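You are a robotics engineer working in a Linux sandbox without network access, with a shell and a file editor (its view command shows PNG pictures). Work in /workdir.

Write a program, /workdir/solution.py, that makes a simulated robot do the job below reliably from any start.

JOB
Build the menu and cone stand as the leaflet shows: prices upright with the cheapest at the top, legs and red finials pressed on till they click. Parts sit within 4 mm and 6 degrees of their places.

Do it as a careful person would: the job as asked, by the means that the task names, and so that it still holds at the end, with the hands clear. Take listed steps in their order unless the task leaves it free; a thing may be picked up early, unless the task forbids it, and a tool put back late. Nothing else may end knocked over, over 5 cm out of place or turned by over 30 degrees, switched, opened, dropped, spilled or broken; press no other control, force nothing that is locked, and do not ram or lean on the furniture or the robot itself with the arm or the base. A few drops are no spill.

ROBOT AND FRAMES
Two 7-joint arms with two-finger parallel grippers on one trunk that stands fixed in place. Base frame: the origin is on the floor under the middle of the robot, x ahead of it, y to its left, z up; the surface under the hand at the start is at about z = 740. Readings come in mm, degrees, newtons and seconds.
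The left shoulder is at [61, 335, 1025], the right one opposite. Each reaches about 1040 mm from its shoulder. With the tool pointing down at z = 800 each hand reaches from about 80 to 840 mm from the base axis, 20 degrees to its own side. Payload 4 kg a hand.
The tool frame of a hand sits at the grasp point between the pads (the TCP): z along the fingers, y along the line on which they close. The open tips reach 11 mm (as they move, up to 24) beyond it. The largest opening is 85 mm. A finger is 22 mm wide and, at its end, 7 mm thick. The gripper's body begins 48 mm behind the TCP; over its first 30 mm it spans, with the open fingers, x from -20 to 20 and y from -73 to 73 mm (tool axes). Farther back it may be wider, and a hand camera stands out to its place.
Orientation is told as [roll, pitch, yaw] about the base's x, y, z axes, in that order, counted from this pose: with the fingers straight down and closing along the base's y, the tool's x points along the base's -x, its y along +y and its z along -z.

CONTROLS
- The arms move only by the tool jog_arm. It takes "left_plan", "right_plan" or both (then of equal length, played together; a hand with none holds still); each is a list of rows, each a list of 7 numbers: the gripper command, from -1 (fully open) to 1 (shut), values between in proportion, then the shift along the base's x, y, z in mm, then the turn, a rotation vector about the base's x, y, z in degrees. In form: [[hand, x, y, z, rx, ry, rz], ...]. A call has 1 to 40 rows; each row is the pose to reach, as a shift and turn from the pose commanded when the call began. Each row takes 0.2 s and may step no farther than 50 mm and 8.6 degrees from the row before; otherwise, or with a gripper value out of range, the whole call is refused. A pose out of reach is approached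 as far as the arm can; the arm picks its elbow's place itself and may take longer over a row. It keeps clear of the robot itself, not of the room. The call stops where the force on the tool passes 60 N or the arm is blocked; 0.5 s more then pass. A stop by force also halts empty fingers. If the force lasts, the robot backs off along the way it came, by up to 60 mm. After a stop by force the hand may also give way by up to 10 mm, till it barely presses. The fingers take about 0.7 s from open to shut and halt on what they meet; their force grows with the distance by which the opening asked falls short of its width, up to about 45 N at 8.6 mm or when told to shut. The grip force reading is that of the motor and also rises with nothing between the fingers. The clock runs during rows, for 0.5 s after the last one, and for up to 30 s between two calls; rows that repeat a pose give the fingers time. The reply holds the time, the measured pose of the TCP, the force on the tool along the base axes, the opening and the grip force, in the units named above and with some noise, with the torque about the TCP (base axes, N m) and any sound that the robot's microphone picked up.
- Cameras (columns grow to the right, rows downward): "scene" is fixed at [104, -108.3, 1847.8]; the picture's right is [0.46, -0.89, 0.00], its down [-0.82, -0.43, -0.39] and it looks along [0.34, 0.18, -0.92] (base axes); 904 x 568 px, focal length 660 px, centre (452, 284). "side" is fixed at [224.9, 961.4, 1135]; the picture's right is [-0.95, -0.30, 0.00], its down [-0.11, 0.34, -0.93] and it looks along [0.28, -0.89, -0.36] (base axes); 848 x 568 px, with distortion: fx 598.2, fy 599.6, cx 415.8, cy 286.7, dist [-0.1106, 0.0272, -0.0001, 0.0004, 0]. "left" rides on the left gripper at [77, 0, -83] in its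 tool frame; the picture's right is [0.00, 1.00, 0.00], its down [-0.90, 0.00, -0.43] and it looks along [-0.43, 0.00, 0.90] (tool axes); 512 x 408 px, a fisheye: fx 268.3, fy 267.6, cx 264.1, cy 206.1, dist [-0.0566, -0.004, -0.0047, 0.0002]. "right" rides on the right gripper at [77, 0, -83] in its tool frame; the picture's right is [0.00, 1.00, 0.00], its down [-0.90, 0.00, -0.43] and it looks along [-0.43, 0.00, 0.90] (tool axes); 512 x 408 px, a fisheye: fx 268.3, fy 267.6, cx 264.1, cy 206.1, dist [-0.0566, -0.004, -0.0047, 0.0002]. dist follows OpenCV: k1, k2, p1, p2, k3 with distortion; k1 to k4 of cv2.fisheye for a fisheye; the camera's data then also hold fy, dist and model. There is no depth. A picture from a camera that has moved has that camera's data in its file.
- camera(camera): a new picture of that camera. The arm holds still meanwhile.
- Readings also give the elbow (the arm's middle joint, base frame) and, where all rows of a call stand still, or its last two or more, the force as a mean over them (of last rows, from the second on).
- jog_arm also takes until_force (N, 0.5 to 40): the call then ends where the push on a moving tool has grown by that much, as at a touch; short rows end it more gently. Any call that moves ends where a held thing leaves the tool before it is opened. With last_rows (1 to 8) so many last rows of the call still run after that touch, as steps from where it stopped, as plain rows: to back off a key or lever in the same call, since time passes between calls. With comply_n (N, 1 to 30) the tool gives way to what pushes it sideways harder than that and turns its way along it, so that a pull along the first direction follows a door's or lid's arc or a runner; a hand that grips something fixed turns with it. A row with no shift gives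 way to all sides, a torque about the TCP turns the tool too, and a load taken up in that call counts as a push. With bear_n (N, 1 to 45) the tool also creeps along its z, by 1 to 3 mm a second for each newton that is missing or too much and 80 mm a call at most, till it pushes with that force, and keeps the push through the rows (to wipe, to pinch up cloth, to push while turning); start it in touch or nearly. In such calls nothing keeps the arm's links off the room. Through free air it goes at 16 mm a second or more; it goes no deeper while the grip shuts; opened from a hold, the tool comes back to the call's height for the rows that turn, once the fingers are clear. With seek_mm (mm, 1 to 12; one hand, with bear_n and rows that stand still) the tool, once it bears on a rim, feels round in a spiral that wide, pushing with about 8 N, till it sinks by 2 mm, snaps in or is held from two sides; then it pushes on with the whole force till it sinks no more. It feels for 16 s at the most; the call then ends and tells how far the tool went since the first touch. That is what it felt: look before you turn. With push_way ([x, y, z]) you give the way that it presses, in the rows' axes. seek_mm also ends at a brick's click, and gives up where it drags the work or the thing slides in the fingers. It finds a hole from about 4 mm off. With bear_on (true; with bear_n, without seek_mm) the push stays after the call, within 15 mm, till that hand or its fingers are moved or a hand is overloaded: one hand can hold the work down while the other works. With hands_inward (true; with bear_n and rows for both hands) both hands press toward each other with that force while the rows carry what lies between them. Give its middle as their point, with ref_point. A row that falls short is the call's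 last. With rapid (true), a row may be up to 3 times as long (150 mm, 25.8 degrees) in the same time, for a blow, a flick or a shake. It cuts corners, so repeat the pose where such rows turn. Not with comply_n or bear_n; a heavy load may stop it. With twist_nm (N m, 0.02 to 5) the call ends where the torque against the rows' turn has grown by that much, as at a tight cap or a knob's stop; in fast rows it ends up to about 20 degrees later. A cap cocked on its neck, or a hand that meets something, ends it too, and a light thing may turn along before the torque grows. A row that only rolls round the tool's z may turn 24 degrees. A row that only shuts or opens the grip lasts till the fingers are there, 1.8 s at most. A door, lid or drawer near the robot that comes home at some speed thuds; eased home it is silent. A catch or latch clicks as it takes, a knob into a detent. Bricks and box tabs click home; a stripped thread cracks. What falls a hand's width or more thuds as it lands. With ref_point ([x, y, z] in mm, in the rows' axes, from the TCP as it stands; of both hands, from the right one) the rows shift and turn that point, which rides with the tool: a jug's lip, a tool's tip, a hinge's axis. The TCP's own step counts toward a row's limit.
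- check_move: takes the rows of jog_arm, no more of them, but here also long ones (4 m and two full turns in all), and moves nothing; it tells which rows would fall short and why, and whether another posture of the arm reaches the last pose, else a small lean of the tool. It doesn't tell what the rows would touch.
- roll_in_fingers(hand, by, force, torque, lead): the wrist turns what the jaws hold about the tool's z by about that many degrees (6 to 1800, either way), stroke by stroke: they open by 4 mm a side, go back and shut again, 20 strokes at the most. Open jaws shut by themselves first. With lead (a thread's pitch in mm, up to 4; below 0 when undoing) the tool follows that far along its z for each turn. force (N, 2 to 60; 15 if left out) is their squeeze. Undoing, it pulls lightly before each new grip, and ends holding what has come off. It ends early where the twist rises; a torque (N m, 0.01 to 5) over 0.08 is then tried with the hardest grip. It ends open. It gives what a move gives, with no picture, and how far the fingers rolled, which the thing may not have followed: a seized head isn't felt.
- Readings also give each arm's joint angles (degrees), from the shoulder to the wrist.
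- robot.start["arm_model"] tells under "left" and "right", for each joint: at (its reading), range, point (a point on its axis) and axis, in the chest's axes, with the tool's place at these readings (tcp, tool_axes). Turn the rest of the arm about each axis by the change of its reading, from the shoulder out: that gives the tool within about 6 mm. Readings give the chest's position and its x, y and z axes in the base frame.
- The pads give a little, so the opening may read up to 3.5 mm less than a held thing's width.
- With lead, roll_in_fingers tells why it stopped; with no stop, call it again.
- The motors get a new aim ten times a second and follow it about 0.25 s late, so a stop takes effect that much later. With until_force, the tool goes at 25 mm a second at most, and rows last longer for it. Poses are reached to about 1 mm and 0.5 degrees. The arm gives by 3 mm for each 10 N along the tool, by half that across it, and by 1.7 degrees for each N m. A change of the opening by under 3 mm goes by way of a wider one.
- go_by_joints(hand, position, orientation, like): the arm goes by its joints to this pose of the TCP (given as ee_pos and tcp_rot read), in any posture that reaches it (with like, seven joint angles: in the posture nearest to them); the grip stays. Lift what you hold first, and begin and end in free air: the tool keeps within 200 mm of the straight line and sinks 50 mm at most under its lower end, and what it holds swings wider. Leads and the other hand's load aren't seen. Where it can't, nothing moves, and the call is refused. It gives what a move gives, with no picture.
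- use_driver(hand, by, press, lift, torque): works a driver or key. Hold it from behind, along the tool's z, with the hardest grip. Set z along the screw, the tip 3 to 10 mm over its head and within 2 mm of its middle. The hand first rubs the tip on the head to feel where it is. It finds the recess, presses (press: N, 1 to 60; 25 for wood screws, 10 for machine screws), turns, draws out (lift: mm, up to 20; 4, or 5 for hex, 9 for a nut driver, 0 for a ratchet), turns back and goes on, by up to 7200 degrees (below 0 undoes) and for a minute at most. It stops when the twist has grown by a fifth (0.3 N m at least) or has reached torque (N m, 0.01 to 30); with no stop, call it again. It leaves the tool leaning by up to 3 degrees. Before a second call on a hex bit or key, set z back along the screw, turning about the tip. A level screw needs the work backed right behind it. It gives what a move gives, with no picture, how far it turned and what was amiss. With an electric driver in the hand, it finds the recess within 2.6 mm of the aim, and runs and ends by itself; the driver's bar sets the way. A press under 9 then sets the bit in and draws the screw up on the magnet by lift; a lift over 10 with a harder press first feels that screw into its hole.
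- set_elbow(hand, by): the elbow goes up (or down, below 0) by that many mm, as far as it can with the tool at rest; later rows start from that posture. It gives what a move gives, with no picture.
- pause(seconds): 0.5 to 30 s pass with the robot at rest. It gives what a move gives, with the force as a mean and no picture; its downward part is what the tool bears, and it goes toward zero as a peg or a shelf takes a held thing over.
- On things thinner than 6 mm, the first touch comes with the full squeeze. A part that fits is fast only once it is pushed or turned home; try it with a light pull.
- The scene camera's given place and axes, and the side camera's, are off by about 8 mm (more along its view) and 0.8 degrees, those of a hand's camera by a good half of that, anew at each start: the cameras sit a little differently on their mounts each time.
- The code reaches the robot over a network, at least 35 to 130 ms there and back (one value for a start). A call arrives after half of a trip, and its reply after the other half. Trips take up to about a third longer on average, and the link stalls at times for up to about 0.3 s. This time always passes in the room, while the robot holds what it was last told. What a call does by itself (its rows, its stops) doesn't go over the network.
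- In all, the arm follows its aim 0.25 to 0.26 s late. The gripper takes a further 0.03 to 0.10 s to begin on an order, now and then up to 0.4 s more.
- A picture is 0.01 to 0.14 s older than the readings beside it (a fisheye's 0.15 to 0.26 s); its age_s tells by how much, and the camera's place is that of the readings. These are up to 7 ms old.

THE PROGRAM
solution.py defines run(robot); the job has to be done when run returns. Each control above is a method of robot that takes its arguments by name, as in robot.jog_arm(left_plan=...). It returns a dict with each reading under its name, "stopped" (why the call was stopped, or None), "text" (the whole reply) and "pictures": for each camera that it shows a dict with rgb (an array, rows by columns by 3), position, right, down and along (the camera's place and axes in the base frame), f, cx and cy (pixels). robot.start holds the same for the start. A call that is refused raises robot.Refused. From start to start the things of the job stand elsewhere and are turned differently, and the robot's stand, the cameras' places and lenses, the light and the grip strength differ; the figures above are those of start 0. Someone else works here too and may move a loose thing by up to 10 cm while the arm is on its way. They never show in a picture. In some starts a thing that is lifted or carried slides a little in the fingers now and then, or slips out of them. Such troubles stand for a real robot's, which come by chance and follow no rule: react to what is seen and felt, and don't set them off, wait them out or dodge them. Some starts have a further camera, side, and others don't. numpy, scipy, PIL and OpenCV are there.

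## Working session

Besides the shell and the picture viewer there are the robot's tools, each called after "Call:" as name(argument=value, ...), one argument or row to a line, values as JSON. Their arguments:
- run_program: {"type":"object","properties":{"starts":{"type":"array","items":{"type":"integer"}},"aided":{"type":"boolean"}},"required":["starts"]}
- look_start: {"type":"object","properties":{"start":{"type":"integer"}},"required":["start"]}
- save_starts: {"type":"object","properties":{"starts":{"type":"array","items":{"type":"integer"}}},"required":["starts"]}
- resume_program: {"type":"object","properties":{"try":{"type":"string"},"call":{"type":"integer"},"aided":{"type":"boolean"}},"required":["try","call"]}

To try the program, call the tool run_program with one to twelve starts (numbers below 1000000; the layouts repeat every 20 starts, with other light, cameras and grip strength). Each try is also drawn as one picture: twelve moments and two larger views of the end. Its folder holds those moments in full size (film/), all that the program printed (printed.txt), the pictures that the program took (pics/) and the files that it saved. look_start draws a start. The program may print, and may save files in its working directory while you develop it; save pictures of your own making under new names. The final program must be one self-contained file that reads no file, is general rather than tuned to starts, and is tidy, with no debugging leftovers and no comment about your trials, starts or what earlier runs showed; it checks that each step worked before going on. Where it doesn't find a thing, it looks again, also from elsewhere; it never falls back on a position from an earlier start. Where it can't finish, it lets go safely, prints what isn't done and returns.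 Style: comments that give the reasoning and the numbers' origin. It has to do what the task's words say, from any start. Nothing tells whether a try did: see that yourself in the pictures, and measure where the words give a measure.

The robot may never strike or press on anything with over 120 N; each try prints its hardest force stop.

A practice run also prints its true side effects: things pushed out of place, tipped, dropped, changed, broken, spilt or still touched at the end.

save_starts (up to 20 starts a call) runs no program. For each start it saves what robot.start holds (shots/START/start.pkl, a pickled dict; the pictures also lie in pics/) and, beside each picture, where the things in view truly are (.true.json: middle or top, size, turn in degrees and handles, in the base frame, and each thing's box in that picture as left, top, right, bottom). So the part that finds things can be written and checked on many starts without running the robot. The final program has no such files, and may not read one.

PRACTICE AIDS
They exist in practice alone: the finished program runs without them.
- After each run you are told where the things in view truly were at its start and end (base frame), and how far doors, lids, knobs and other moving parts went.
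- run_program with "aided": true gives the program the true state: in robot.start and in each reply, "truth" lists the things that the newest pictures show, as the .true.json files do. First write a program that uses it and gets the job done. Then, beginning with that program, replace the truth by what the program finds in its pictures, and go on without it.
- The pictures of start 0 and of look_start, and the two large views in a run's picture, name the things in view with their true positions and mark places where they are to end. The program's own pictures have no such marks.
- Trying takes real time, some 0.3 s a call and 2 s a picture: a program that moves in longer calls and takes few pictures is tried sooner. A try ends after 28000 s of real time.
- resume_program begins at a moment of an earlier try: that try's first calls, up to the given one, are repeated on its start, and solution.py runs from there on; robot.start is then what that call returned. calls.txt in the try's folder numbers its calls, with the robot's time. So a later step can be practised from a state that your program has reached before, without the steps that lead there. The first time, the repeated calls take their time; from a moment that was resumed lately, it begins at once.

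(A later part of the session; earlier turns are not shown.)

```bash
cd /workdir; cat src/70_*; cat dev/build.sh dev/rec.py dev/x_job.py dev/x_drop.py dev/common.py dev/ed.py dev/n.sh
```

```text
# ======================================================================
# Choosing an arm and a grasp
# ======================================================================

Grasp = collections.namedtuple("Grasp", "tool width cost")      # tool: its pose in the part's frame
Stance = collections.namedtuple("Stance", "T tilt cost")        # the hand treats a part at T as if at T @ tilt
Move = collections.namedtuple("Move", "cost arm grasp start end")
Meeting = collections.namedtuple("Meeting", "cost move taker grasp T")      # T: the part's pose as it changes hands

CLOSE = 35.0        # height over a grasp from which the hand comes straight down
HOVER = 55.0        # height over that, or over a rim to be entered, from which the camera looks first

# A long part can only be taken from straight across, which limits the reach. But it may be rolled
# a little: by the pads as they shut on it, and in its seat by the play there. Each degree
# brings the wrist 5.5 mm nearer.
TAKING_TILTS = {"slat": (5, 10), "post": (5, 10), "top rail": (6,), "cone rail": (5,), "trough": (4,)}
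SETTING_TILTS = {"slat": (2, 3.5), "top rail": (3,), "cone rail": (2,)}


def straddle(contact, face, closing, width, depth, lean, cost=0.0):
    """The pads on `contact`, come in over `face`, their lowest corner `depth` beyond the contact.

    The hand leans about the closing line; a positive lean brings its camera over the fingers.
    """
    along = -turn(lean * closing) @ face
    axes = np.c_[np.cross(closing, along), closing, along]
    cos, sin = math.cos(math.radians(lean)), abs(math.sin(math.radians(lean)))
    # A leaning pad (22 mm wide) takes the part nearer to its lower side.
    aside = 4 * min(1, abs(lean) / 45)
    from_tip = min(18, (depth - (11 - aside) * sin) / cos)
    on_pad = np.array([-aside * np.sign(lean), 0, tip_reach(width) - from_tip])
    return Grasp(pose(np.array(contact, float) - axes @ on_pad, axes), width, cost)


@functools.lru_cache(None)
def grasps_of(kind):
    """Grasps up to the part's symmetry. Fingertips stay 2.5 mm or more above what the part stands on."""
    leans = range(-40, 56, 8)

    def long_part(height, width, depth, places, end, faces=(Z,), leans=leans):
        # With these closing lines the camera is on the part's -x side. From about 12 degrees
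        # of lean it sees the end there, if that is no more than 85 mm from the pads.
        return [straddle((x, 0, height), face, np.cross(face, X), width, depth, lean,
                         (x / 60) ** 2 + ((lean - 20) / 45) ** 2 + max(0, end + x - 80 - lean) / 12)
                for face in faces for x in places for lean in leans]

    # The grasps over other faces than the top are for parts that have fallen.
    slight = (-16, 0, 16)
    if kind == "slat":
        found = long_part(13, 12, 10, range(-54, 37, 9), 96)
        found += long_part(11, SLAT_HEIGHT, 3.5, (-70, -50, -30), 96, (Y, -Y), slight)
        found += long_part(9, 12, 10, (-70, -50, -30), 96, (-Z,), slight)
    elif kind == "top rail":
        found = long_part(44, 10.4, 16, range(-50, 21, 10), 112)
        found += long_part(28, 56, 12, (-60, -45, -30), 112, (Y, -Y), slight)
    elif kind == "cone rail":
        found = long_part(9, 56, 6.5, (-45, -34, -23, 0), 120)
        # With a finger in each of two holes the hand can lean across the rail, and so reach farther.
        found += [straddle((x, 0, 9), Z, X, 40, 6.5, lean, 2 + (lean / 24) ** 2)
                  for x in (-CONE_HOLE_X / 2, CONE_HOLE_X / 2) for lean in (8, 16, 24)]
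    elif kind == "trough":
        found = long_part(13, 48, 6, (-30, -15, 0), 90)
    elif kind == "post":
        found = []
        for face in (X, Y, -X, -Y):
            closing = np.cross(face, Z)
            found += [straddle((0, 0, z), face, closing, 30, 12.5, lean, ((lean - 45) / 25) ** 2 + (z - 135) / 40)
                      for z in (135, 150, 163) for lean in range(25, 71, 5)]
            found += [straddle((0, 0, 162), Z, closing, 30, 10, lean, 0.3 + ((lean - 20) / 30) ** 2)
                      for lean in (-20, -10, 0, 10, 20)]
            found += [straddle((0, 0, 75), face, closing, 30, 12.5, lean, 2) for lean in slight]
    elif kind == "leg":
        found = [straddle((0, 0, 36), Z, Y, 24, 12, lean, ((lean - 5) / 30) ** 2) for lean in leans]
        found += [straddle((0, 0, 30), -X, Y, 24, 9.5, lean, 1.5) for lean in range(-16, 65, 16)]
    elif kind == "finial":
        found = [straddle((0, 0, 12.5), Z, Y, 25.6, 10, lean, ((lean - 5) / 30) ** 2) for lean in leans]
        found += [straddle((0, 0, 12.5), turn(-lean * Y) @ Z, Y, 25.6, 4, 0, 1.5) for lean in range(40, 330, 14)]
    else:
        found = [straddle((0, 0, 96), -X, Y, 54, 10, lean, ((lean - 50) / 30) ** 2) for lean in range(-21, 76, 6)]
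        # Where cones have rolled together, there is still room beside their narrow halves.
        found += [straddle((0, 0, 62), -X, Y, 39, 8, lean, 4) for lean in (-11, 5, 20)]
    body = hand_balls(85)
    body = body[body[:, 3] > 10]
    return [g for g in found if SHAPES[kind].solid.clearance(balls_at(g.tool[None], body)[0], 9).min() > 4]


def likenesses(kind, T):
    """The poses that cannot be told from T."""
    count = {"post": 1, "leg": 24, "finial": 24, "cone": 24}.get(kind, 2)
    return np.array([T @ yawed((0, 0, 0), yaw) for yaw in np.arange(count) * 360 / count])


def spread_for(width, spare=7.0):
    """The opening for coming down over a part, with that much to spare a side."""
    return round(min(85, width + 2 * spare))


def opening_for(tool, width, room):
    """The opening that shares a narrow gap evenly between the part and what stands beside it."""
    def margin(spare):
        hand = balls_at(shifted(tool, 8 * UP)[None], hand_balls(spread_for(width, spare)))[0]
        return min(spare, room.clearance(hand, 8).min())
    return spread_for(width, max((7, 6, 5, 4, 3), key=margin))


def stances(kind, T, taking=False, setting=False):
    found = []
    for like in likenesses(kind, T):
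        found.append(Stance(like, np.eye(4), 0.0))
        long_axis = Z if kind == "post" else X
        if abs(like[2, :3] @ long_axis) > 0.3:
            continue
        for angle in (TAKING_TILTS if taking else SETTING_TILTS if setting else {}).get(kind, ()):
            # When taking, the lower finger still has to clear the table.
            lift = taking * (spread_for(grasps_of(kind)[0].width) / 2 + 7.5) * math.sin(math.radians(angle))
            about = taking * middle_of(SHAPES[kind], np.eye(4))
            found += [Stance(like, shifted(turned(np.eye(4), s * angle * long_axis, about), lift * like[2, :3]),
                             0.4 + angle / 8) for s in (-1, 1)]
    return found


def descents(chain, tools, hand, rise, room):
    """What it costs to come straight down to each tool pose: the joints' strain, and the want of room."""
    low, low_strain = chain.postures(tools)
    high, high_strain = chain.postures(tools + pose(rise * UP) - np.eye(4))
    strain = np.where(abs(high - low)[..., 4:].max(2) < 70, (low_strain + high_strain) / 2, np.inf)
    cost = strain.min(1)
    easy = np.isfinite(cost)
    if easy.any():
        q = low[np.arange(len(low)), strain.argmin(1)][easy]
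        balls = np.concatenate([balls_at(tools[easy], hand), link_balls(chain.forward(q)[1])], 1)
        # The fingertips are meant to come close to what lies below, so the room at the sides
        # is judged a little higher up.
        below, beside = (room.clearance((balls + [0, 0, up, 0]).reshape(-1, 4), 10).reshape(len(q), -1).min(1)
                         for up in (0, 8))
        cost[easy] += np.where((below > 0.8) & (beside > 3), ((10 - beside) / 3.5) ** 2, np.inf)
    return cost


def efforts(arm, places, grasps, rise, room):
    """What it costs that arm to come straight down, from `rise` above, to each grasp of each stance.

    Returns an array (stances, grasps); infinite where the joints or the room forbid it.
    """
    cost = np.full(len(places) * len(grasps), np.inf)
    if len(cost):
        poses = np.array([place.T @ place.tilt for place in places])
        tools = (poses[:, None] @ np.array([g.tool for g in grasps])[None]).reshape(-1, 4, 4)
        widths = np.tile([g.width for g in grasps], len(places))
        for width in set(widths):
            hand = hand_balls(spread_for(width, 4) if width else 0).copy()
            hand[hand[:, 3] > 10, 3] += 3       # the body's shape is less well known than the fingers'
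            lowest = (tools[:, 2, :3] @ hand[:, :3].T - hand[:, 3]).min(1) + tools[:, 2, 3]
            tried = np.flatnonzero((widths == width) & (tools[:, 2, 2] < -0.17) & (lowest > TABLE_Z))
            for first in range(0, len(tried), 500):
                some = tried[first:first + 500]
                cost[some] = descents(arm.chain, tools[some], hand, rise, room)
    return cost.reshape(len(places), len(grasps)) + np.array([place.cost for place in places])[:, None]


def moves_between(arms, kind, starts, ends, rise, room):
    """The ways to carry a part from one of these stances to one of those in a single grasp."""
    moves = []
    for arm in arms:
        taking = efforts(arm, starts, grasps_of(kind), CLOSE, room)
        usable = np.flatnonzero(np.isfinite(taking.min(0)))
        grasps, taking = [grasps_of(kind)[i] for i in usable], taking[:, usable]
        setting = efforts(arm, ends, grasps, rise, room)
        moves += [Move(taking[:, i].min() + setting[:, i].min() + grasp.cost, arm, grasp,
                       starts[taking[:, i].argmin()], ends[setting[:, i].argmin()]) for i, grasp in enumerate(grasps)]
    return [move for move in moves if np.isfinite(move.cost)]


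def link_costs(arms, kind, places, rise, spots, room):
    """For each of many spots, about what the easiest move between it and one of those stances costs."""
    grasps = grasps_of(kind)
    on_spots = [stance for spot in spots for stance in stances(kind, spot)]
    best = np.full(len(spots), np.inf)
    for arm in arms:
        there = efforts(arm, places, grasps, rise, room).min(0) + [g.cost for g in grasps]
        order = [i for i in np.argsort(there) if np.isfinite(there[i])]
        order = order[:3] + order[3::len(order) // 8 + 1]       # the best grasps, and a spread of the rest
        if order:
            here = efforts(arm, on_spots, [grasps[i] for i in order], CLOSE, room) + there[order]
            best = np.minimum(best, here.reshape(len(spots), -1).min(1))
    return best


def backed(tool, by):
    """The tool drawn back along its own length."""
    return tool @ pose(-by * Z)


def meetings(giver, taker, kind, starts, room, dice):
    """Ways to take a fallen part with one hand and pass it to the other, which gets it by its top.

    No single grasp can right a long part that has rolled over: one finger would end up under it.
    """
    grasps = grasps_of(kind)
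    taking = efforts(giver, starts, grasps, CLOSE, room)
    firsts = [Move(taking[:, i].min() + grasps[i].cost, giver, grasps[i], starts[taking[:, i].argmin()], None)
              for i in np.flatnonzero(np.isfinite(taking.min(0)))]
    seconds = [grasp._replace(tool=like @ grasp.tool) for like in likenesses(kind, np.eye(4))
               for grasp in grasps if grasp.tool[2, 2] < -0.85]
    spread = spread_for(seconds[0].width)
    coming = balls_at(np.array([backed(grasp.tool, by) for grasp in seconds for by in (0, 25, 50)]), hand_balls(spread))
    # Somewhere before the chest, above the stand, and turned any way.
    airs = np.array(list(map(pose, dice.uniform((380, -200, 1020), (620, 200, 1200), (600, 3)),
                             Rotation.from_quat(dice.normal(size=(600, 4))).as_matrix())))

    def reaching(arm, tool):
        """For each pose in the air: the strain of coming up to the part, and the joints' points there."""
        q, strain = arm.chain.easiest(airs @ tool)
        strain = strain + arm.chain.easiest(airs @ backed(tool, CLOSE + HOVER))[1] + 1 + (airs @ tool)[:, 2, 2]
        joints = arm.chain.forward(q)[1]
        balls = np.concatenate([balls_at(airs @ backed(tool, 30), hand_balls(85)[::3]), link_balls(joints)], 1)
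        free = room.clearance(balls.reshape(-1, 4), 60).reshape(len(airs), -1).min(1) > 55
        return np.where(free, strain, np.inf), joints

    found = []
    for first in sorted(firsts, key=lambda move: move.cost)[:6]:
        hand = hand_boxes(spread_for(first.grasp.width)).at(first.grasp.tool)
        apart = hand.clearance(coming.reshape(-1, 4), 30).reshape(len(seconds), -1).min(1)
        costs = np.where(apart > 15, [grasp.cost for grasp in seconds] + (30 - apart) / 10, np.inf)
        giving, giver_joints = reaching(giver, first.grasp.tool)
        for i in np.argsort(costs)[:2]:
            getting, taker_joints = reaching(taker, seconds[i].tool)
            total = first.cost + costs[i] + giving + getting
            for j in np.argsort(total)[:5]:
                other = Boxes.union([link_boxes(giver_joints[j]), hand.at(airs[j])])
                if np.isfinite(total[j]) and other.clearance(link_balls(taker_joints[j][None])[0], 50).min() > 40:
                    found.append(Meeting(total[j], first, taker, seconds[i], airs[j]))
    return found


def touches(boxes, place, cost=0.0):
    """Poses of the shut hand, as grasps in the base frame, with its lowest edge 3 mm over the boxes' top at a place."""
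    above = place + 300 * UP
    depth = boxes.depths(above, -UP[None])[0]
    found = []
    for yaw, lean in itertools.product(range(0, 360, 30), (-40, -25, -12, 0, 12, 25, 40) if depth < 600 else ()):
        axes = turn(yaw * UP) @ turn(lean * Y) @ TOOL_DOWN
        edge = np.array([-10 * np.sign(lean), 0, tip_reach(0)])
        found.append(Grasp(pose(above - (depth - 3) * UP - axes @ edge, axes), 0, cost + abs(lean) / 25))
    return found


def drags(arms, part, others, table):
    """Ways to drag a part by its top toward more room and easier reach; its stances are shifts of the base frame."""
    skin = carry(part.T, part.shape.skin) + 4 * UP
    solid = Boxes.union([TRUNK, others])

    def room_at(shift):
        return solid.clearance(np.c_[skin + shift, np.zeros(len(skin))], 60)

    def worth(shift):
        place = part.middle + shift
        return room_at(shift).mean() - 0.2 * math.hypot(place[0] - 480, max(abs(place[1]) - 300, 0))

    shifts = [shift for shift in (45 * level(azimuth) for azimuth in range(0, 360, 30))
              if min(room_at(share * shift).min() for share in (0.15, 0.4, 0.7, 1)) > min(room_at(0).min(), 2) - 1
              and on_cloth(table, skin + shift, 0).mean() >= on_cloth(table, skin, 0).mean()]
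    length = np.ptp(part.shape.skin, axis=0).max() * part.T[:3, :3] @ long_axis(part.kind)
    # A touch 3.5 mm toward the open side leaves the fingers room beside a wall.
    tips = [tip for along in (0, -0.2, 0.2) for tip in touches(
        part.boxes, part.middle + along * length + 3.5 * unit(sum(shifts, 0 * UP)), 8 * abs(along))]
    places = [Stance(pose(shift), np.eye(4), 0.0) for shift in [0 * UP] + shifts]
    gains = [(worth(shift) - worth(0)) / 3 for shift in shifts]
    moves = []
    for arm in arms:
        cost = efforts(arm, places, tips, CLOSE, Boxes.union([FIXTURES, others]))
        moves += [Move(cost[0, j] + cost[i + 1, j] + tip.cost - gain, arm, tip, places[0], places[i + 1])
                  for i, gain in enumerate(gains) for j, tip in enumerate(tips)]
    return [move for move in moves if np.isfinite(move.cost)]


#!/bin/bash
# build.sh [extra files] : concatenates src + extras into solution.py
cd /workdir; cat src/[0-9]*.py "$@" > solution.py; python3 -m py_compile solution.py && wc -l solution.py


class Rec:
    """dev only: logs every call, and the program's state at every picture"""
    def __init__(s,robot):
        s._r=robot;s.log=[('start',{},robot.start)];s.start=robot.start;s.Refused=robot.Refused;s.n=0;s.snaps=[];s.bench=None
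    def __getattr__(s,n):
        f=getattr(s._r,n)
        def g(**kw):
            try: r=f(**kw)
            except s.Refused as e:
                s.n+=1;s.log.append((n,kw,{'refused':str(e),'text':str(e),'pictures':{}}));raise
            s.n+=1
            c=dict(r);c['pictures']={k:{**{a:b for a,b in p.items() if a!='rgb'},'jpg':cv2.imencode('.png',np.ascontiguousarray(p['rgb']))[1]} for k,p in r['pictures'].items()}
            s.log.append((n,kw,c))
            if n=='camera' and s.bench:
                b=s.bench
                s.snaps.append(dict(n=s.n,tag='pic',side=kw['camera'],table=b.table,parts=[(p.name,p.T,p.seat,None) for p in b.parts],
                    arms=[(a.T,a.q,a.opening,a.asked,b.parts.index(a.load) if a.load else None,a.hold,a.mount.change.copy()) for a in b.arms],
                    taken=[a.taken for a in b.arms],gripped=[a.gripped for a in b.arms],cloth=[a.mount.cloth for a in b.arms]))
            return r
        return g
    def save(s):
        import pickle
        pickle.dump(s.log,open('log.pkl','wb'));pickle.dump(s.snaps,open('snaps.pkl','wb'))


_REC = None
_NOTES = []


def note(*a):
    np.set_printoptions(precision=1, suppress=True, linewidth=170)
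    _NOTES.append(f"[{_REC.n}] " + " ".join(map(str, a)))
    if a[0] == "SETBACK" and "slipped" not in str(a[1]) and (len(_NOTES) < 2 or str(a[1]) not in _NOTES[-2]):
        print(_NOTES[-1])


def run(robot):
    global _REC
    _REC = robot = Rec(robot)
    try:
        robot.bench = Builder(robot)
        robot.bench.build()
    finally:
        robot.save()
        open("notes.txt", "w").write("\n".join(_NOTES) + "\n")


_LAY = [(524,24),(641,-187),(645,-74),(513,-9),(544,-66),(562,-102),(481,-37),(544,-154),(717,-23),(542,-74),(511,-15),(520,-75),(477,-83),(634,-170),(538,0),(503,-190),(672,-118),(512,-23),(575,-118),(685,-174)]
_PLAN = {0: "post brown finial cone", 3: "pink top leg cone cone", 4: "brown finial finial trough", 6: "post post pink cone_rail",
         9: "pink brown top leg", 12: "post finial leg cone", 15: "brown top trough cone_rail", 18: "pink leg cone cone", 14: "post top finial cone_rail"}
_PENDING = []
_ARMED = {}
_DICE = None
_follow = Arm.follow
_grip = Builder.grip


def _match(part):
    for w in _PENDING:
        if w.replace("_", " ") == part.name or w in ("top",) + SLAT_SHADES and part.name.startswith(w):
            return w


def grip(self, arm, part, grasp):
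    ok = _grip(self, arm, part, grasp)
    w = _match(part)
    if ok and w:
        _PENDING.remove(w)
        _ARMED[arm.side] = int(_DICE.random() < 0.6)
    return ok


def drop(self, rows):
    plan = self.plan(rows)
    for r in plan[f"{self.side}_plan"][-3:]:
        r[0] = -1.0
    note("DROP", self.load.name, rows[-3][:3, 3] if len(rows) > 2 else rows[0][:3, 3])
    self.robot.jog_arm(**plan)
    self.read(self.robot.jog_arm(**{f"{self.side}_plan": [[1, 0, 0, 0, 0, 0, 0]] * 4}))


def follow(self, rows):
    if self.load and self.side in _ARMED:
        if _ARMED[self.side] == 0:
            del _ARMED[self.side]
            drop(self, rows[:min(40, int(_DICE.integers(2, len(rows) + 1)) + 2)])
        else:
            _ARMED[self.side] -= 1
    return _follow(self, rows)


Builder.grip, Arm.follow = grip, follow


_let_go = Builder.let_go
_goal = Builder.goal
_OFF = np.zeros(3)


def let_go(self, arm, rise, opening=None):
    p = arm.load
    if p and p.kind in CLICKING and p.seat is not None and _DICE.random() < 0.8:
        arm.jog(paced([arm.T, shifted(arm.T, 7 * UP)], 2.5, 4))
        note("PULLED", p.name, self.heard("snap"), self.heard("pop"))
    _let_go(self, arm, rise, opening)


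def goal(self, seat, entry, supports):
    return shifted(_goal(self, seat, entry, supports), _OFF * (entry == RECESS_DEPTH))


def click_study(b):
    Builder.let_go, Builder.goal = let_go, goal
    _OFF[:] = 2.3 * level(_DICE.random() * 360)
    P = leaflet_steps()
    print([b.complete(P[i]) for i in (0, 7, 8, 9, 10, 11)], b.loose_joints(), b.foot.T[:3, :3].T @ _OFF)
    b.press(next(p for p in b.parts if p.kind == "leg"), 15)
    for name in ("pink slat", "cone", "white slat"):
        part = next(p for p in b.parts if p.name == name)
        try:
            b.free_hands()
            move = min(drags(b.arms, part, b.things(part), b.table), key=lambda m: m.cost)
            before = part.middle
            b.drag(part, move)
            b.free_hands()
            b.look_for(part)
            note("DRAGGED", name, move.end.T[:2, 3], part.middle - before, part.T[2, :3])
        except (Setback, ValueError) as e:
            note("SETBACK", e)


def run(robot):
    global _REC, _DICE
    _REC = robot = Rec(robot)
    p = np.array(next((t["centre"][:2] for t in robot.start["truth"] if "foot" in t["name"]), (524, 24)))
    lay = int(np.linalg.norm(np.array(_LAY) - p, axis=1).argmin())
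    _DICE = np.random.default_rng(lay + 100)
    print("layout", lay)
    try:
        b = robot.bench = Builder(robot)
        if lay in _PLAN:
            _PENDING.extend(_PLAN[lay].split())
            P = leaflet_steps()
            failed = next((pa[0].name for pa in P[:3] + P[7:] if not b.complete(pa)), None)
            print(b.retire(), failed, b.loose_joints())
        else:
            click_study(b)
    finally:
        robot.save()
        open("notes.txt", "w").write("\n".join(_NOTES) + "\n")
import glob,pickle,sys,os,json,time
for f in sorted(glob.glob('/workdir/src/[0-9]*.py')):
    exec(compile(open(f).read(),f,'exec'))
np.set_printoptions(precision=2,suppress=True,linewidth=170)
def tool_of(r,side): return pose(r[side+'_ee_pos'],Rotation.from_euler('xyz',r[side+'_tcp_rot'],degrees=True).as_matrix()@TOOL_DOWN)
def load_views(run,mounts=None):
    log=pickle.load(open(f'/workdir/runs/{run}/log.pkl','rb'))
    mounts=mounts or {k:Mount(5,.6) if k in('left','right') else Mount(10,1) for k in('left','right','scene','side')}
    out=[];last=None
    for i,(n,k,r) in enumerate(log):
        if 'left_ee_pos' in r:last=r
        for cam,p in r['pictures'].items():
            if 'rgb' not in p and 'jpg' in p: p['rgb']=cv2.imdecode(p['jpg'],1)
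            if cam in('left','right'):
                p={**p,'position':(tool_of(last,cam)@CAMERA)[:3,3]};v=View(p,mounts[cam],finger_boxes(last[cam+'_opening']).grown(1).at(tool_of(last,cam)));v.tool=tool_of(last,cam);v.opening=last[cam+'_opening']
            else: v=View(p,mounts[cam])
            v.cam=cam;v.call=i;out.append(v)
    return out,mounts
def draw(v,items,s=2,boxes=None):
    im=cv2.resize(v.rgb,None,fx=s,fy=s,interpolation=cv2.INTER_CUBIC)
    for it in items:
        sh,T,o=(it.shape,it.T,it.others) if isinstance(it,Guess) else it
        P,px,n,_,_=v.edge_samples(sh,T,o or Boxes())
        if not len(P):continue
        off,st=v.edges_across(px,n,2);good=(st*(abs(off)<.9)).max(1)>.4
        for p,g in zip(px,good): cv2.circle(im,tuple(np.rint((p+.5)*s-.5).astype(int).tolist()),1 if s>2 else 0,(0,255,0) if g else (255,0,255),-1)
    if boxes is not None:
        for p in v.project(boxes.skin(3)): cv2.circle(im,tuple(np.rint((p+.5)*s-.5).astype(int).tolist()),0,(255,255,0),-1)
    return im[::-1,::-1].copy() if v.fisheye else im
def sheet(ims,c,out='/workdir/dev/t.png'):
    h=max(i.shape[0] for i in ims);w=max(i.shape[1] for i in ims)
    W=np.zeros((h*((len(ims)+c-1)//c),w*c,3),'u1')
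    for k,i in enumerate(ims): W[k//c*h:k//c*h+i.shape[0],k%c*w:k%c*w+i.shape[1]]=i
    cv2.imwrite(out,W[...,::-1])
def truth(s):
    seen={}
    for f in sorted(glob.glob(f'/workdir/shots/{s}/pics/*.true.json')):
        for t in json.load(open(f))['things']: seen[(t['name'],tuple(t['centre']))]=t
    return list(seen.values())
def start_views(s):
    d=pickle.load(open(f'/workdir/shots/{s}/start.pkl','rb'));out={}
    for cam,p in d['pictures'].items():
        out[cam]=View(p,Mount(5,.6),finger_boxes(85).grown(2).at(tool_of(d,cam)) if cam in('left','right') else None)
    return out,d
COLS=np.array([(0,60,0),(255,255,255),(255,255,0),(255,128,0),(128,0,255),(110,60,20),(255,150,200),(0,0,255),(220,180,120),(255,0,0)])
def shade_im(S): return (S@COLS/255).clip(0,255).astype('u1')

class Fake:
    def __init__(s,st): s.start=st
def stock(run,cache=True):
    f=f'/workdir/dev/cache_{run}.pkl'
    log=pickle.load(open(f'/workdir/runs/{run}/log.pkl','rb'))
    b=Bench(Fake(log[0][2]))
    if cache and os.path.exists(f):
        Ts,ms,b.table=pickle.load(open(f,'rb'));b.table=b.table.reshape(-1,2)
        for p,T in zip(b.parts,Ts):p.T=T
        for a,m in zip(b.arms,ms):a.mount.move(m)
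        return b
    views,_=load_views(run,{**{a.side:a.mount for a in b.arms},'scene':Mount(10,1),'side':Mount(10,1)})
    b.take_stock([v for v in views if v.fisheye and v.call>0][:12])
    pickle.dump(([p.T for p in b.parts],[a.mount.change for a in b.arms],b.table),open(f,'wb'))
    return b

class Replay:
    """feeds a log back to the program"""
    class Refused(Exception): pass
    class Diverged(BaseException): pass
    def __init__(s,run):
        s.log=pickle.load(open(f'/workdir/runs/{run}/log.pkl','rb'));s.start=s.log[0][2];s.n=0
    def __getattr__(s,name):
        def g(**kw):
            s.n+=1
            if s.n>=len(s.log): raise s.Diverged('end')
            n,k,r=s.log[s.n]
            if n!=name or set(k)!=set(kw): raise s.Diverged((s.n,n,name))
            if 'refused' in r: raise s.Refused(r['refused'])
            r=dict(r);r['pictures']={c:{**p,'rgb':cv2.imdecode(p['jpg'],1)} for c,p in r['pictures'].items()}
            return r
        return g

def restore(R,s,cls=None):
    b=(cls or Bench)(R)
    for p,(n,T,seat,g) in zip(b.parts,s['parts']): p.T,p.seat=T,seat
    for a,(T,q,o,ask,l,h,m) in zip(b.arms,s['arms']):
        a.T,a.q,a.opening,a.asked,a.hold=T,q,o,ask,h;a.load=None if l is None else b.parts[l];a.mount.move(m)
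    for a,t,c in zip(b.arms,s.get('taken',()),s.get('cloth',())): a.taken,a.mount.cloth=t,c
    b.table=None if s.get('table') is None else s['table'].reshape(-1,2)
    for a,g in zip(b.arms,s.get('gripped',())): a.gripped=g
    return b,b.arms[s['side']=='right']
def view_at(R,n,arm):
    p=R.log[n][2]['pictures'][arm.side];p={**p,'rgb':cv2.imdecode(p['jpg'],1),'position':(arm.T@CAMERA)[:3,3]}
    return View(p,arm.mount,finger_boxes(arm.opening).grown(1).at(arm.T))
def note(*a):
    if os.environ.get('V'): print(*a)
import re
def sub(f,a,b):
    f='/workdir/src/'+f;s=open(f).read();assert s.count(a)==1,(f,a[:60],s.count(a));open(f,'w').write(s.replace(a,b))
def cut(f,a,z,b):
    """replace from the start of a up to (not including) z"""
    f='/workdir/src/'+f;s=open(f).read();assert s.count(a)==1,(f,a,s.count(a));i=s.index(a);j=s.index(z,i+1) if z else len(s);open(f,'w').write(s[:i]+b+s[j:])
#!/bin/bash
# n.sh run from to
awk -v a=$2 -v b=$3 '{n=substr($1,2)+0} n>=a&&n<=b' runs/$1/notes.txt | grep -v "${4:-in True\| check \|  try\|hold unsure\| install [0-9.]*$\| slid \[[-0-9. ]*\] [01] }" | uniq -f1 | cut -c1-140 | sed 's/array//g; s/  */ /g'
```

```bash
cd /workdir; cat src/50_*; cat dev/t_loc.py dev/t_case.py dev/cases.txt dev/crop.py dev/calls.py dev/pics.py; ls runs | tail -14
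```

```text
# ======================================================================
# The arms' kinematics, to choose grasps and ways that the joints allow
# ======================================================================

def spin_about(axis, degrees):
    """Rotation matrices about one axis, for an array of angles."""
    K = np.cross(np.eye(3), axis)
    t = np.radians(degrees)[..., None, None]
    return np.eye(3) + np.sin(t) * K + (1 - np.cos(t)) * (K @ K)


def zyz_angles(R, sign):
    """The angles of R = Rz(a) Ry(b) Rz(c), with b of that sign."""
    return np.degrees(np.stack([np.arctan2(sign * R[..., 1, 2], sign * R[..., 0, 2]),
                                sign * np.arccos(R[..., 2, 2].clip(-1, 1)),
                                np.arctan2(sign * R[..., 2, 1], -sign * R[..., 2, 0])], -1))


class Chain:
    """One arm. With all joints at zero it stands straight up, rolling and bending joints in turn."""

    SWIVELS = np.array([0, -15, 15, -30, 30, -45, 45, -60, 60, -80, 80.0])

    def __init__(self, model, chest):
        self.limits = np.array(model["range"], float)
        self.points, self.axes = [], []
        undo = chest
        for angle, point, axis in zip(model["at"], model["point"], model["axis"]):
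            self.points.append(carry(undo, point))
            self.axes.append(unit(undo[:3, :3] @ axis))
            undo = undo @ turned(np.eye(4), -angle * unit(axis), np.array(point))
        self.points, self.axes = np.array(self.points), np.array(self.axes)
        self.tool = undo @ pose(model["tcp"], np.array(model["tool_axes"]).T)
        self.signs = np.sign(self.axes.sum(1))
        self.shoulder = np.r_[self.points[0, :2], self.points[1, 2]]
        self.upper, self.fore, self.hand = np.diff([*self.points[1::2, 2], self.tool[2, 3]])

    def forward(self, q):
        """For joint angles (n, 7): the tool's poses, the joints' points and their axes."""
        R, t = np.tile(np.eye(3), (len(q), 1, 1)), np.zeros((len(q), 3))
        points, axes = [], []
        for j in range(7):
            points.append(R @ self.points[j] + t)
            axes.append(R @ self.axes[j])
            R = R @ spin_about(self.axes[j], q[:, j])
            t = points[-1] - R @ self.points[j]
        T = np.tile(np.eye(4), (len(q), 1, 1))
        T[:, :3, :3], T[:, :3, 3] = R @ self.tool[:3, :3], R @ self.tool[:3, 3] + t
        return T, np.stack(points, 1), np.stack(axes, 1)

    def postures(self, T):
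        """For tool poses (n, 4, 4): joint angles (n, m, 7) for m places of the elbow, and their strain.

        The arm is taken as a ball, a hinge and a ball, which is right to about 15 mm.
        """
        reach = T[:, :3, 3] - self.hand * T[:, :3, 2] - self.shoulder
        length = np.linalg.norm(reach, axis=1)[:, None, None]
        line = unit(reach)[:, None]
        aside = unit(np.cross(UP, line))
        swivel = np.radians(self.SWIVELS)[None, :, None]
        out = np.cos(swivel) * np.cross(line, aside) + np.sin(swivel) * aside
        lift = np.arccos(((self.upper ** 2 + length ** 2 - self.fore ** 2) / (2 * self.upper * length)).clip(-1, 1))
        bend = np.degrees(np.arccos(((length ** 2 - self.upper ** 2 - self.fore ** 2)
                                     / (2 * self.upper * self.fore)).clip(-1, 1)))
        upper = np.cos(lift) * line + np.sin(lift) * out
        hinge = np.cross(out, line)
        elbow = np.stack([np.cross(hinge, upper), hinge, upper], -1)
        bend = np.broadcast_to(bend, upper.shape[:2] + (1,))
        forearm = elbow @ spin_about(np.array([0, 1.0, 0]), bend[..., 0])
        wrist = zyz_angles(forearm.swapaxes(-1, -2) @ (T[:, :3, :3] @ self.tool[:3, :3].T)[:, None], 1)
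        q = np.concatenate([np.concatenate([zyz_angles(elbow, sign), bend, wrist], -1) for sign in (1, -1)], 1)
        q = q * self.signs
        return q, self.strain(q) + np.tile(self.SWIVELS / 70, 2) ** 2

    def easiest(self, T):
        """For tool poses (n, 4, 4): the posture of least strain, and that strain."""
        postures, strain = self.postures(T)
        return postures[np.arange(len(T)), strain.argmin(1)], strain.min(1)

    def strain(self, q):
        """How awkward postures are: 0 at ease, infinite at a joint's end or with a straight elbow or wrist."""
        room = np.minimum(q - self.limits[:, 0], self.limits[:, 1] - q)
        room[..., 3] = np.minimum(self.limits[3, 1] - q[..., 3] + 2, (q[..., 3] - 10) * 0.65)
        room[..., 5] = np.minimum(room[..., 5], q[..., 5] - 4)
        strain = (np.clip(1 - room / 22, 0, None) ** 2).sum(-1) * 4 + (q[..., 2] / 130) ** 4 + (q[..., 0] / 130) ** 4
        return np.where(room.min(-1) > 4, strain, np.inf)

    def polish(self, q, T):
        """The nearest joint angles that give the tool poses T exactly, and the error left in mm."""
        low, high = np.minimum(self.limits[:, 0] + 5, q), np.maximum(self.limits[:, 1] - 5, q)
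        free = np.ones(q.shape, bool)       # a joint that comes to its end stays there and leaves the rest to the others
        for _ in range(7):
            now, points, axes = self.forward(q)
            # A degree of error is counted as 5 mm.
            error = np.c_[T[:, :3, 3] - now[:, :3, 3], 5 * turn_of(T[:, :3, :3] @ now[:, :3, :3].swapaxes(1, 2))]
            J = np.concatenate([np.radians(np.cross(axes, now[:, None, :3, 3] - points)), 5 * axes], 2) * free[..., None]
            q = q + (J @ np.linalg.solve(J.swapaxes(1, 2) @ J + 0.05 * np.eye(6), error[..., None]))[..., 0]
            free &= (q >= low) & (q <= high)
            q = q.clip(low, high)
        return q, np.linalg.norm(error, axis=1)


@functools.lru_cache(None)
def hand_balls(opening):
    """The hand as balls (x, y, z, radius) in the tool frame: fingers, body, camera and wrist."""
    fingers = finger_boxes(opening)
    fingers = Boxes(fingers.centres[:-1], fingers.axes[:-1], fingers.halves[:-1]).grown(-2).skin(13)
    return np.concatenate([
        np.c_[fingers, np.full(len(fingers), 2.0)],
        [(0, y, -68, 20) for y in (-15, 15)],
        [(0, 0, z, 41) for z in (-100, -125)],
        [(0, 0, z, 48) for z in range(-160, -320, -30)],
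        [(84, 0, -96, 25), (55, 0, -120, 16)],
        [(-38, y, z, 16) for y in (-8, 8) for z in (-97, -113)],
        [(48, y, -168, 30) for y in (-28, 0, 28)]])


def link_balls(points):
    """Balls along the forearm and the upper arm, for joint points (n, 7, 3)."""
    share = np.linspace(0, 1, 8)[None, :, None]
    wrist, elbow, shoulder = points[:, None, 5], points[:, None, 3], points[:, None, 1]
    centres = np.concatenate([wrist + share * (elbow - wrist), elbow + share[:, 1:5] * (shoulder - elbow)], 1)
    return np.concatenate([centres, np.full(centres.shape[:2] + (1,), 58.0)], 2)


def link_boxes(joints):
    """Boxes around the upper arm and the forearm, for joint points (7, 3)."""
    links = []
    for a, b in ((joints[1], joints[3]), (joints[3], joints[5])):
        along = unit(b - a)
        across = unit(np.cross(along, joints[5] - joints[1]))
        links.append(Boxes([(a + b) / 2], [np.c_[along, across, np.cross(along, across)]],
                           [np.linalg.norm(b - a) / 2 + 50, 60, 50]))
    return Boxes.union(links)


def balls_at(T, balls):
    """The balls as carried by each of the poses T: (n, balls, 4)."""
    centres = balls[:, :3] @ T[:, :3, :3].swapaxes(1, 2) + T[:, None, :3, 3]
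    return np.concatenate([centres, np.broadcast_to(balls[:, 3:], centres.shape[:2] + (1,))], 2)


# t_loc.py run:from-to:name ...   locate offline
exec(open('/workdir/dev/common.py').read())
_R={}
def case(run,lo,hi):
    if run not in _R: _R.clear();_R[run]=Replay(run),pickle.load(open(f'/workdir/runs/{run}/snaps.pkl','rb'))
    R,snaps=_R[run];ss=[s for s in snaps if lo<=s['n']<=hi];b,_=restore(R,ss[0],Builder);views=[];tr={}
    for s in ss:
        _,arm=restore(R,s);arm.mount=b.arms[arm.side=='right'].mount;views.append(view_at(R,s['n'],arm))
        for t in R.log[s['n']][2].get('truth',[]): tr[t['name'],tuple(t['centre'])]=t
    return b,views,list(tr.values())
if not globals().get('LIB'):
  for a in sys.argv[1:]:
    run,r,name=a.split(':');b,views,tr=case('010_start'+run,*map(int,r.split('-')))
    p=next(p for p in b.parts if p.name==name and p.T is None);t0=time.time()
    b.review(p,views,[]);print(a,None if p.T is None else (middle_of(p.shape,p.T),p.T[2,:3]),round(time.time()-t0),[(t['centre'],t['tilt']) for t in tr if name.split()[0] in t['name']])
# t_case.py run:from-to:name:x,y,z ... : the close search on logged pictures
LIB=1
exec(open('/workdir/dev/t_loc.py').read())
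for a in sys.argv[1:]:
    run,r,name,place=a.split(':');name=name.replace('_',' ');b,views,tr=case(run,*map(int,r.split('-')));place=np.array(place.split(','),float)
    p=next(p for p in b.parts if p.name==name and p.T is None);t0=time.time()
    b.review(place,views);traces=b.traces(p,views);rough=traces.best(place,120,b.dice)
    T=settle(p,rough,traces,b.things(p),(),b.dice)
    print(a,'rough',middle_of(p.shape,rough).round(),round(traces.score(rough),1),'->',None if T is None else (middle_of(p.shape,T).round(),T[2,:3],round(traces.score(T),1)),round(time.time()-t0),[(t['centre'],t['tilt']) for t in tr if name.split()[0] in t['name'] and math.dist(t['centre'],place)<90],flush=True)
014_start74:254-288:top_rail:449,225,768
014_start75:323-375:top_rail:329,-119,757
014_start60:689-723:cone:442,-33,893
014_start60:254-287:brown_slat:543,244,760
014_start69:483-519:leg:423,-54,760
014_start63:205-240:top_rail:469,141,771
014_start72:75-107:post:662,26,767
# crop.py out-cols  run:call:x,y,z:size ...
exec(open('/workdir/dev/common.py').read())
ims=[];Rs={}
for a in sys.argv[2:]:
    run,n,p,size=a.split(':');lo,_,hi=n.partition('-');p=np.array(p.split(','),float);size=float(size)
    if run not in Rs: Rs[run]=Replay(run),pickle.load(open(f'/workdir/runs/{run}/snaps.pkl','rb'))
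    R,snaps=Rs[run]
    for s in snaps:
        if not int(lo)<=s['n']<=int(hi or lo): continue
        b,arm=restore(R,s);v=view_at(R,s['n'],arm);px=v.project(p[None])[0]
        if not v.shows(p[None])[1][0]: continue
        h=size*268/np.linalg.norm(v.T[:3,3]-p);k=150/h
        im=cv2.warpAffine(v.rgb,np.array([[-k,0,150+k*px[0]],[0,-k,150+k*px[1]]]),(300,300),flags=cv2.INTER_CUBIC)
        cv2.putText(im,f"{run[-2:]} {s['n']}",(4,14),0,.5,(255,255,0));ims.append(im)
sheet(ims,int(sys.argv[1]))
import pickle,sys,numpy as np
log=pickle.load(open(f'/workdir/runs/{sys.argv[1]}/log.pkl','rb'))
a=int(sys.argv[2]) if len(sys.argv)>2 else 0;b=int(sys.argv[3]) if len(sys.argv)>3 else len(log)
for i,(n,k,r) in list(enumerate(log))[a:b]:
    if n=='pause': continue
    side='left' if 'left_plan' in k or k.get('hand')=='left' else 'right' if 'right_plan' in k or k.get('hand')=='right' else None
    o={x:y for x,y in k.items() if 'plan' not in x and x not in('hand','push_way')}
    pl=k.get(f'{side}_plan')
    s=f"{i} {n[:3]} {(side or '')[:1]} {o or ''} "+(f"{len(pl)}r {np.round(pl[-1],1).tolist()} " if pl else '')
    if n=='check_move': s+=r['text'][:250].replace('\n',' ')
    elif side: s+=f"t={r['t']} p={r[side+'_ee_pos']} r={r[side+'_tcp_rot']} F={np.round(r.get(side+'_mean force',r[side+'_contact_force'])).tolist()} o={r[side+'_opening']} g={r[side+'_grasp_force']:.0f}"+(f" q={np.round(r[side+'_joint angles']).tolist()}" if len(sys.argv)>4 else '')
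    if r.get('stopped'): s+=' '+r['stopped'].split('):')[-1].split(';')[0][:45]
    if r.get('heard'): s+=' HEARD '+str(r['heard'])
    print(s.replace(', ',',').replace('.0,',',').replace('.0]',']').replace("'",""))
import pickle,sys,numpy as np,cv2
# pics.py run cols scale calls...
log=pickle.load(open(f'/workdir/runs/{sys.argv[1]}/log.pkl','rb'));c=int(sys.argv[2]);s=float(sys.argv[3]);ims=[]
for a in sys.argv[4:]:
    lo,_,hi=a.partition('-')
    for i in range(int(lo),int(hi or lo)+1):
        for cam,p in log[i][2]['pictures'].items():
            im=p['rgb'] if 'rgb' in p else cv2.imdecode(p['jpg'],1)
            if cam in('left','right'): im=im[::-1,::-1]
            im=cv2.resize(im,None,fx=s,fy=s,interpolation=cv2.INTER_CUBIC if s>1 else cv2.INTER_AREA)
            cv2.putText(im,f'{i} {cam}',(4,14),0,.5,(255,255,0));ims.append(im)
h=max(i.shape[0] for i in ims);w=max(i.shape[1] for i in ims)
W=np.zeros((h*((len(ims)+c-1)//c),w*c,3),'u1')
for k,i in enumerate(ims): W[k//c*h:k//c*h+i.shape[0],k%c*w:k%c*w+i.shape[1]]=i
cv2.imwrite('/workdir/dev/t.png',W[...,::-1])
014_start78
014_start79
015_start120
015_start123
015_start124
015_start126
015_start128
015_start129
015_start132
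015_start134
015_start135
015_start136
015_start138
015_start139
```

```bash
cd /workdir; cp -r src dev/src_015; tail -32 runs/015_start139/notes.txt | cut -c1-150; echo; tail -25 runs/015_start126/notes.txt | cut -c1-150
```

```text
[938]   try 1.0 [-99.  -19.6 788.2] [ 0.2 -0.1 -1. ] f0.13 s0.21 n427 v0.4 m-0
[938]   try 1.0 [-98.6 -20.4 802.6] [-0.2 -0.2 -1. ] f0.15 s0.22 n439 v0.2 m-0
[938]   try 1.0 [-99.  -19.8 788.7] [-0.2 -0.2 -1. ] f0.12 s0.20 n422 v0.3 m-0
[938]   try 1.0 [-101.7  -17.3  771.6] [-0.2 -0.2 -1. ] f0.15 s0.22 n409 v0.4 m-0
[938]   try 1.0 [-98.7 -20.4 802.7] [ 0.1  0.2 -1. ] f0.15 s0.22 n435 v0.4 m-0
[938]   try 1.0 [-98.9 -19.7 788.4] [ 0.1  0.2 -1. ] f0.13 s0.21 n423 v0.3 m-0
[938] look for cone 260 [-68.  -44.4 896.2] None
[952]   try 0.8 [-97.5  17.2 748.3] [-0.3 -0.9  0.1] f0.10 s0.16 n487 v1.1 m-0
[952]   try 1.0 [-91.2  -7.1 756. ] [-1.   0.   0.2] f0.11 s0.12 n437 v1.3 m-0
[952]   try 1.0 [-95.4 -11.6 756. ] [-1.  -0.   0.2] f0.06 s0.14 n501 v0.7 m-0
[952]   try 0.8 [-97.7  16.4 748.4] [-1.   0.   0.1] f0.10 s0.15 n491 v1.1 m-0
[952]   try 0.8 [-91.5  22.4 749.8] [-1.   0.  -0.1] f0.06 s0.16 n479 v1.0 m-0
[952]   try 1.0 [-89.6 -16.4 797.5] [ 0.  0. -1.] f0.06 s0.09 n645 v1.4 m-0
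[952]   try 1.0 [-89.6 -16.4 797.5] [-0. -0. -1.] f0.06 s0.09 n646 v1.6 m-0
[952]   try 0.8 [-97.2  16.4 746.1] [0. 1. 0.] f0.10 s0.17 n492 v0.8 m-0
[952]   try 0.8 [-91.4  22.6 749.3] [ 0.  1. -0.] f0.06 s0.16 n479 v1.0 m-0
[952]   try 1.0 [-102.1   37.1  745.6] [0. 1. 0.] f0.13 s0.20 n492 v0.5 m-0
[952]   try 1.0 [-98.6  25.8 746. ] [0. 1. 0.] f0.10 s0.15 n491 v0.8 m-0
[952]   try 1.0 [-97.3  14.6 744.8] [0. 1. 0.] f0.09 s0.16 n493 v0.9 m-0
[952]   try 1.0 [-98.8  -1.9 755.8] [0.  1.  0.1] f0.07 s0.14 n499 v0.7 m-0
[952]   try 1.0 [-93.2  10.5 745.6] [0. 1. 0.] f0.04 s0.13 n460 v0.9 m-0
[952]   try 1.0 [-90.7  22.2 747.2] [0.  1.  0.1] f0.05 s0.16 n465 v1.0 m-0
[952]   try 1.0 [-90.1  23.3 745.5] [-0.   1.   0.1] f0.06 s0.16 n456 v0.8 m-0
[952]   try 1.0 [-97.   45.3 746.5] [0. 1. 0.] f0.05 s0.14 n465 v0.8 m-0
[952]   try 1.0 [-102.2   37.   745.6] [-0.3 -0.9  0. ] f0.13 s0.20 n488 v0.5 m-0
[952]   try 1.0 [-98.6  25.5 745.8] [-0.3 -0.9  0. ] f0.09 s0.15 n486 v1.0 m-0
[952]   try 1.0 [-98.1  15.4 747.2] [-0.3 -0.9  0.1] f0.09 s0.15 n489 v0.9 m-0
[952] look for cone 260 [-89.2  17.2 750.7] None
[952] SETBACK the left arm finds no way
[952] SETBACK the left arm finds no way
[952] SETBACK the left arm finds no way
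[952] SETBACK the left arm finds no way

[624] == cone install 0.8
[647] SETBACK the foot is not where it was
[713]   try 0.8 [525.9 -23.2 755.1] [-1.  -0.1 -0.3] f0.07 s0.22 n833 v0.9 m-0
[713]   try 1.0 [518.3 -18.6 762.5] [-1.  -0.2 -0.2] f0.11 s0.22 n1025 v0.8 m-0
[713]   try 1.0 [517.9 -18.2 758.7] [-1.  -0.2 -0.2] f0.11 s0.24 n989 v0.8 m-0
[713]   try 1.0 [517.6 -17.7 754.7] [-1.  -0.2 -0.2] f0.11 s0.22 n989 v0.8 m-0
[713]   try 1.0 [520.1 -16.6 738.5] [-1.  -0.2 -0.2] f0.09 s0.20 n984 v1.0 m-0
[713] look for foot 750 [555.  -34.2 760.3] None
[713] SETBACK the foot is nowhere to be seen
[765]   try 0.8 [511.  -39.1 734.3] [-0.9  0.2 -0.2] f0.12 s0.22 n924 v0.9 m-0
[765]   try 0.8 [525.1 -34.1 755. ] [-1.  -0.   0.3] f0.09 s0.17 n1116 v0.4 m-0
[765]   try 1.0 [514.1 -43.4 737.2] [-0.9  0.3 -0.2] f0.12 s0.24 n960 v0.9 m-0
[765]   try 1.0 [514.3 -44.5 736.3] [-0.9  0.3 -0.2] f0.12 s0.23 n957 v0.9 m-0
[765]   try 1.0 [513.6 -48.  726.8] [-0.9  0.3 -0.2] f0.11 s0.22 n882 v0.7 m-0
[765]   try 1.0 [512.6 -47.8 725. ] [-0.9  0.3 -0.2] f0.10 s0.21 n871 v0.7 m-0
[765]   try 1.0 [525.7 -36.  752. ] [-1.  -0.1  0.2] f0.10 s0.17 n1078 v0.4 m-0
[765]   try 1.0 [526.9 -34.7 743.9] [-1.  -0.   0.2] f0.08 s0.17 n1071 v0.1 m-0
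[765] look for foot 750 [557.7 -24.4 760.6] None
[765] SETBACK the foot is nowhere to be seen
[817]   try 0.8 [542.  -39.5 763.2] [-1.   0.1  0.3] f0.07 s0.22 n1211 v-0.2 m-0
[817]   try 0.8 [547.7 -46.3 767.4] [-0.9  0.   0.3] f0.06 s0.21 n1140 v0.6 m-0
[817]   try 1.0 [541.5 -43.8 764.3] [-1.   0.1  0.3] f0.08 s0.25 n1193 v-0.2 m-0
[817]   try 1.0 [549.3 -48.9 744.6] [-1.   0.1  0.2] f0.09 s0.21 n1268 v0.5 m-0
[817] look for foot 750 [499.7 -50.1 785.4] None
[817] SETBACK the foot is nowhere to be seen
```

```bash
cd /workdir; for r in 015_start132 015_start134 015_start135; do grep -A4 "== cone rail" runs/$r/notes.txt | cut -c1-150; done; cat dev/stats.py
```

```text
[522] == cone rail install 0.2
[549] in True al 0.4 h 5.5 5.5 4 0 stand ['0.71', '0.00', '0.00'] [ 0.   0.  -0.1]
[553] check [ 0.1 -0.1  5.9  0.5 -2.4 -0.2] 0.72 0.88 0.67
[554] == cone install 0.9
[578] in True al 0.1 h 3.1 3.1 4 0 stand ['0.52', '0.11'] [ 0.2 -0.3 -0.1]
[609] == cone rail install 0.2
[636] in True al 1.2 h 5.4 5.4 4 0 stand ['0.60', '0.00', '0.00'] [ 0.1  0.4 -0.1]
[640] check [-0.5  0.2  5.5  0.1 -2.4  0.3] 0.75 0.87 0.69
[641] == cone install 0.4
[667] in True al 0.4 h 3.3 3.3 4 0 stand ['0.36', '0.11'] [-0.1  0.6  0. ]
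[474] == cone rail install 0.2
[499] in True al 0.2 h 4.8 4.8 4 0 stand ['0.62', '0.00', '0.00'] [ 0.  -0.1 -0.1]
[503] check [ 0.5  0.7 -0.3 -0.2  0.1  0.3] 0.82 0.87 0.68
[504] == cone install 0.4
[529] in True al 0.2 h 1.4 1.4 4 0 stand ['0.56', '0.71'] [0.1 0.1 0.1]
import glob,re,sys,collections,numpy as np
S=collections.defaultdict(list)
for f in sorted(sum((glob.glob(f'/workdir/runs/{p}_*/notes.txt') for p in sys.argv[1:]),[])):
    k=h=None
    for l in open(f):
        if '] == ' in l: k=l.split('== ')[1].rsplit(' ',2)[0];k='slat' if 'slat' in k else k
        m=re.search(r'in True al \S+ h (\S+) (\S+)',l)
        if m: h=float(m[2])
        m=re.search(r'check \[(.*)\] (\S+) (\S+) (\S+)',l)
        if m: S[k].append((h,*map(float,m[1].split()),float(m[2]),float(m[3]),float(m[4]),int(f.split('start')[1].split('/')[0])))
np.set_printoptions(precision=1,suppress=True,linewidth=170)
for k,v in S.items():
    v=np.array(v);print(k,len(v),'h',np.percentile(v[:,0],[0,10,50,90,100]),'dz',np.percentile(v[:,3],[0,10,50,90,100]),'pitch',np.percentile(abs(v[:,5]),[50,90,100]))
    print('    odd:',[(int(r[-1]),r[0],r[3],r[5],r[7]) for r in v.tolist() if r[0]>3.5 or r[3]>2.5 or abs(r[5])>1.2])
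```

```bash
cd /workdir; grep -h "SETBACK" runs/0{11,14,15}_*/notes.txt | sed 's/^\[[0-9]*\] //' | sort | uniq -c | sort -rn | head -40; grep -H "not where it was" runs/0{09,11,14,15}_*/notes.txt | sed 's/runs.//; s/.notes.txt//; s/SETBACK the//; s/is not where it was//' | tr '\n' ';' | cut -c1-2500
```

```text
     14 SETBACK the left arm finds no way
     12 SETBACK the post has slipped out of the fingers
      8 SETBACK the finial has slipped out of the fingers
      7 SETBACK the brown slat has slipped out of the fingers
      6 SETBACK the top rail is nowhere to be seen
      6 SETBACK the cone is nowhere to be seen
      6 SETBACK the cone has slipped out of the fingers
      5 SETBACK the top rail has slipped out of the fingers
      5 SETBACK the pink slat has slipped out of the fingers
      3 SETBACK there is no room to put the top rail down
      3 SETBACK the trough has slipped out of the fingers
      3 SETBACK the post is not where it was
      3 SETBACK the leg is nowhere to be seen
      3 SETBACK the leg has slipped out of the fingers
      3 SETBACK the foot is nowhere to be seen
      3 SETBACK the finial is nowhere to be seen
      3 SETBACK the brown slat is nowhere to be seen
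      2 SETBACK the pink slat does not go in
      2 SETBACK the fingers missed the cone
      2 SETBACK the brown slat is not where it was
      2 SETBACK the brown slat is not seen in its seat
      1 SETBACK the yellow slat has slipped out of the fingers
      1 SETBACK the trough is not where it was
      1 SETBACK the purple slat is not where it was
      1 SETBACK the purple slat has slipped out of the fingers
      1 SETBACK the post is not seen in its seat
      1 SETBACK the post does not go in
      1 SETBACK the pink slat is not where it was
      1 SETBACK the orange slat is not where it was
      1 SETBACK the foot is not where it was
      1 SETBACK the finial does not go in
      1 SETBACK the fingers missed the top rail
      1 SETBACK the fingers missed the cone rail
      1 SETBACK the cone rail is not where it was
      1 SETBACK the cone rail has slipped out of the fingers
009_start22:[475]  leg ;009_start22:[497]  leg ;009_start22:[549]  leg ;009_start22:[688]  cone ;009_start23:[398]  finial ;009_start23:[471]  leg ;009_start23:[492]  leg ;009_start23:[780]  cone ;009_start23:[799]  cone ;009_start23:[820]  cone ;009_start24:[93]  post ;009_start24:[324]  top rail ;009_start24:[349]  top rail ;009_start24:[432]  top rail ;009_start24:[566]  leg ;009_start24:[591]  leg ;009_start25:[479]  leg ;009_start25:[504]  leg ;009_start27:[619]  leg ;009_start28:[508]  leg ;009_start28:[591]  leg ;009_start28:[810]  cone ;009_start30:[641]  cone ;009_start31:[486]  leg ;009_start33:[428]  top rail ;009_start33:[451]  top rail ;009_start33:[475]  top rail ;009_start33:[498]  top rail ;009_start33:[653]  leg ;009_start33:[725]  trough ;009_start33:[776]  cone ;009_start33:[852]  cone ;009_start36:[337]  top rail ;009_start36:[359]  top rail ;009_start36:[382]  top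 rail ;009_start36:[405]  top rail ;009_start36:[721]  cone ;009_start39:[497]  finial ;009_start39:[560]  leg ;011_start111:[94]  post ;011_start113:[66]  post ;011_start117:[132]  pink slat ;014_start61:[65]  post ;014_start64:[216]  brown slat ;014_start79:[359]  trough ;015_start123:[248]  purple slat ;015_start124:[481]  cone rail ;015_start126:[647]  foot ;015_start129:[228]  orange slat ;015_start132:[160]  brown slat ;
```

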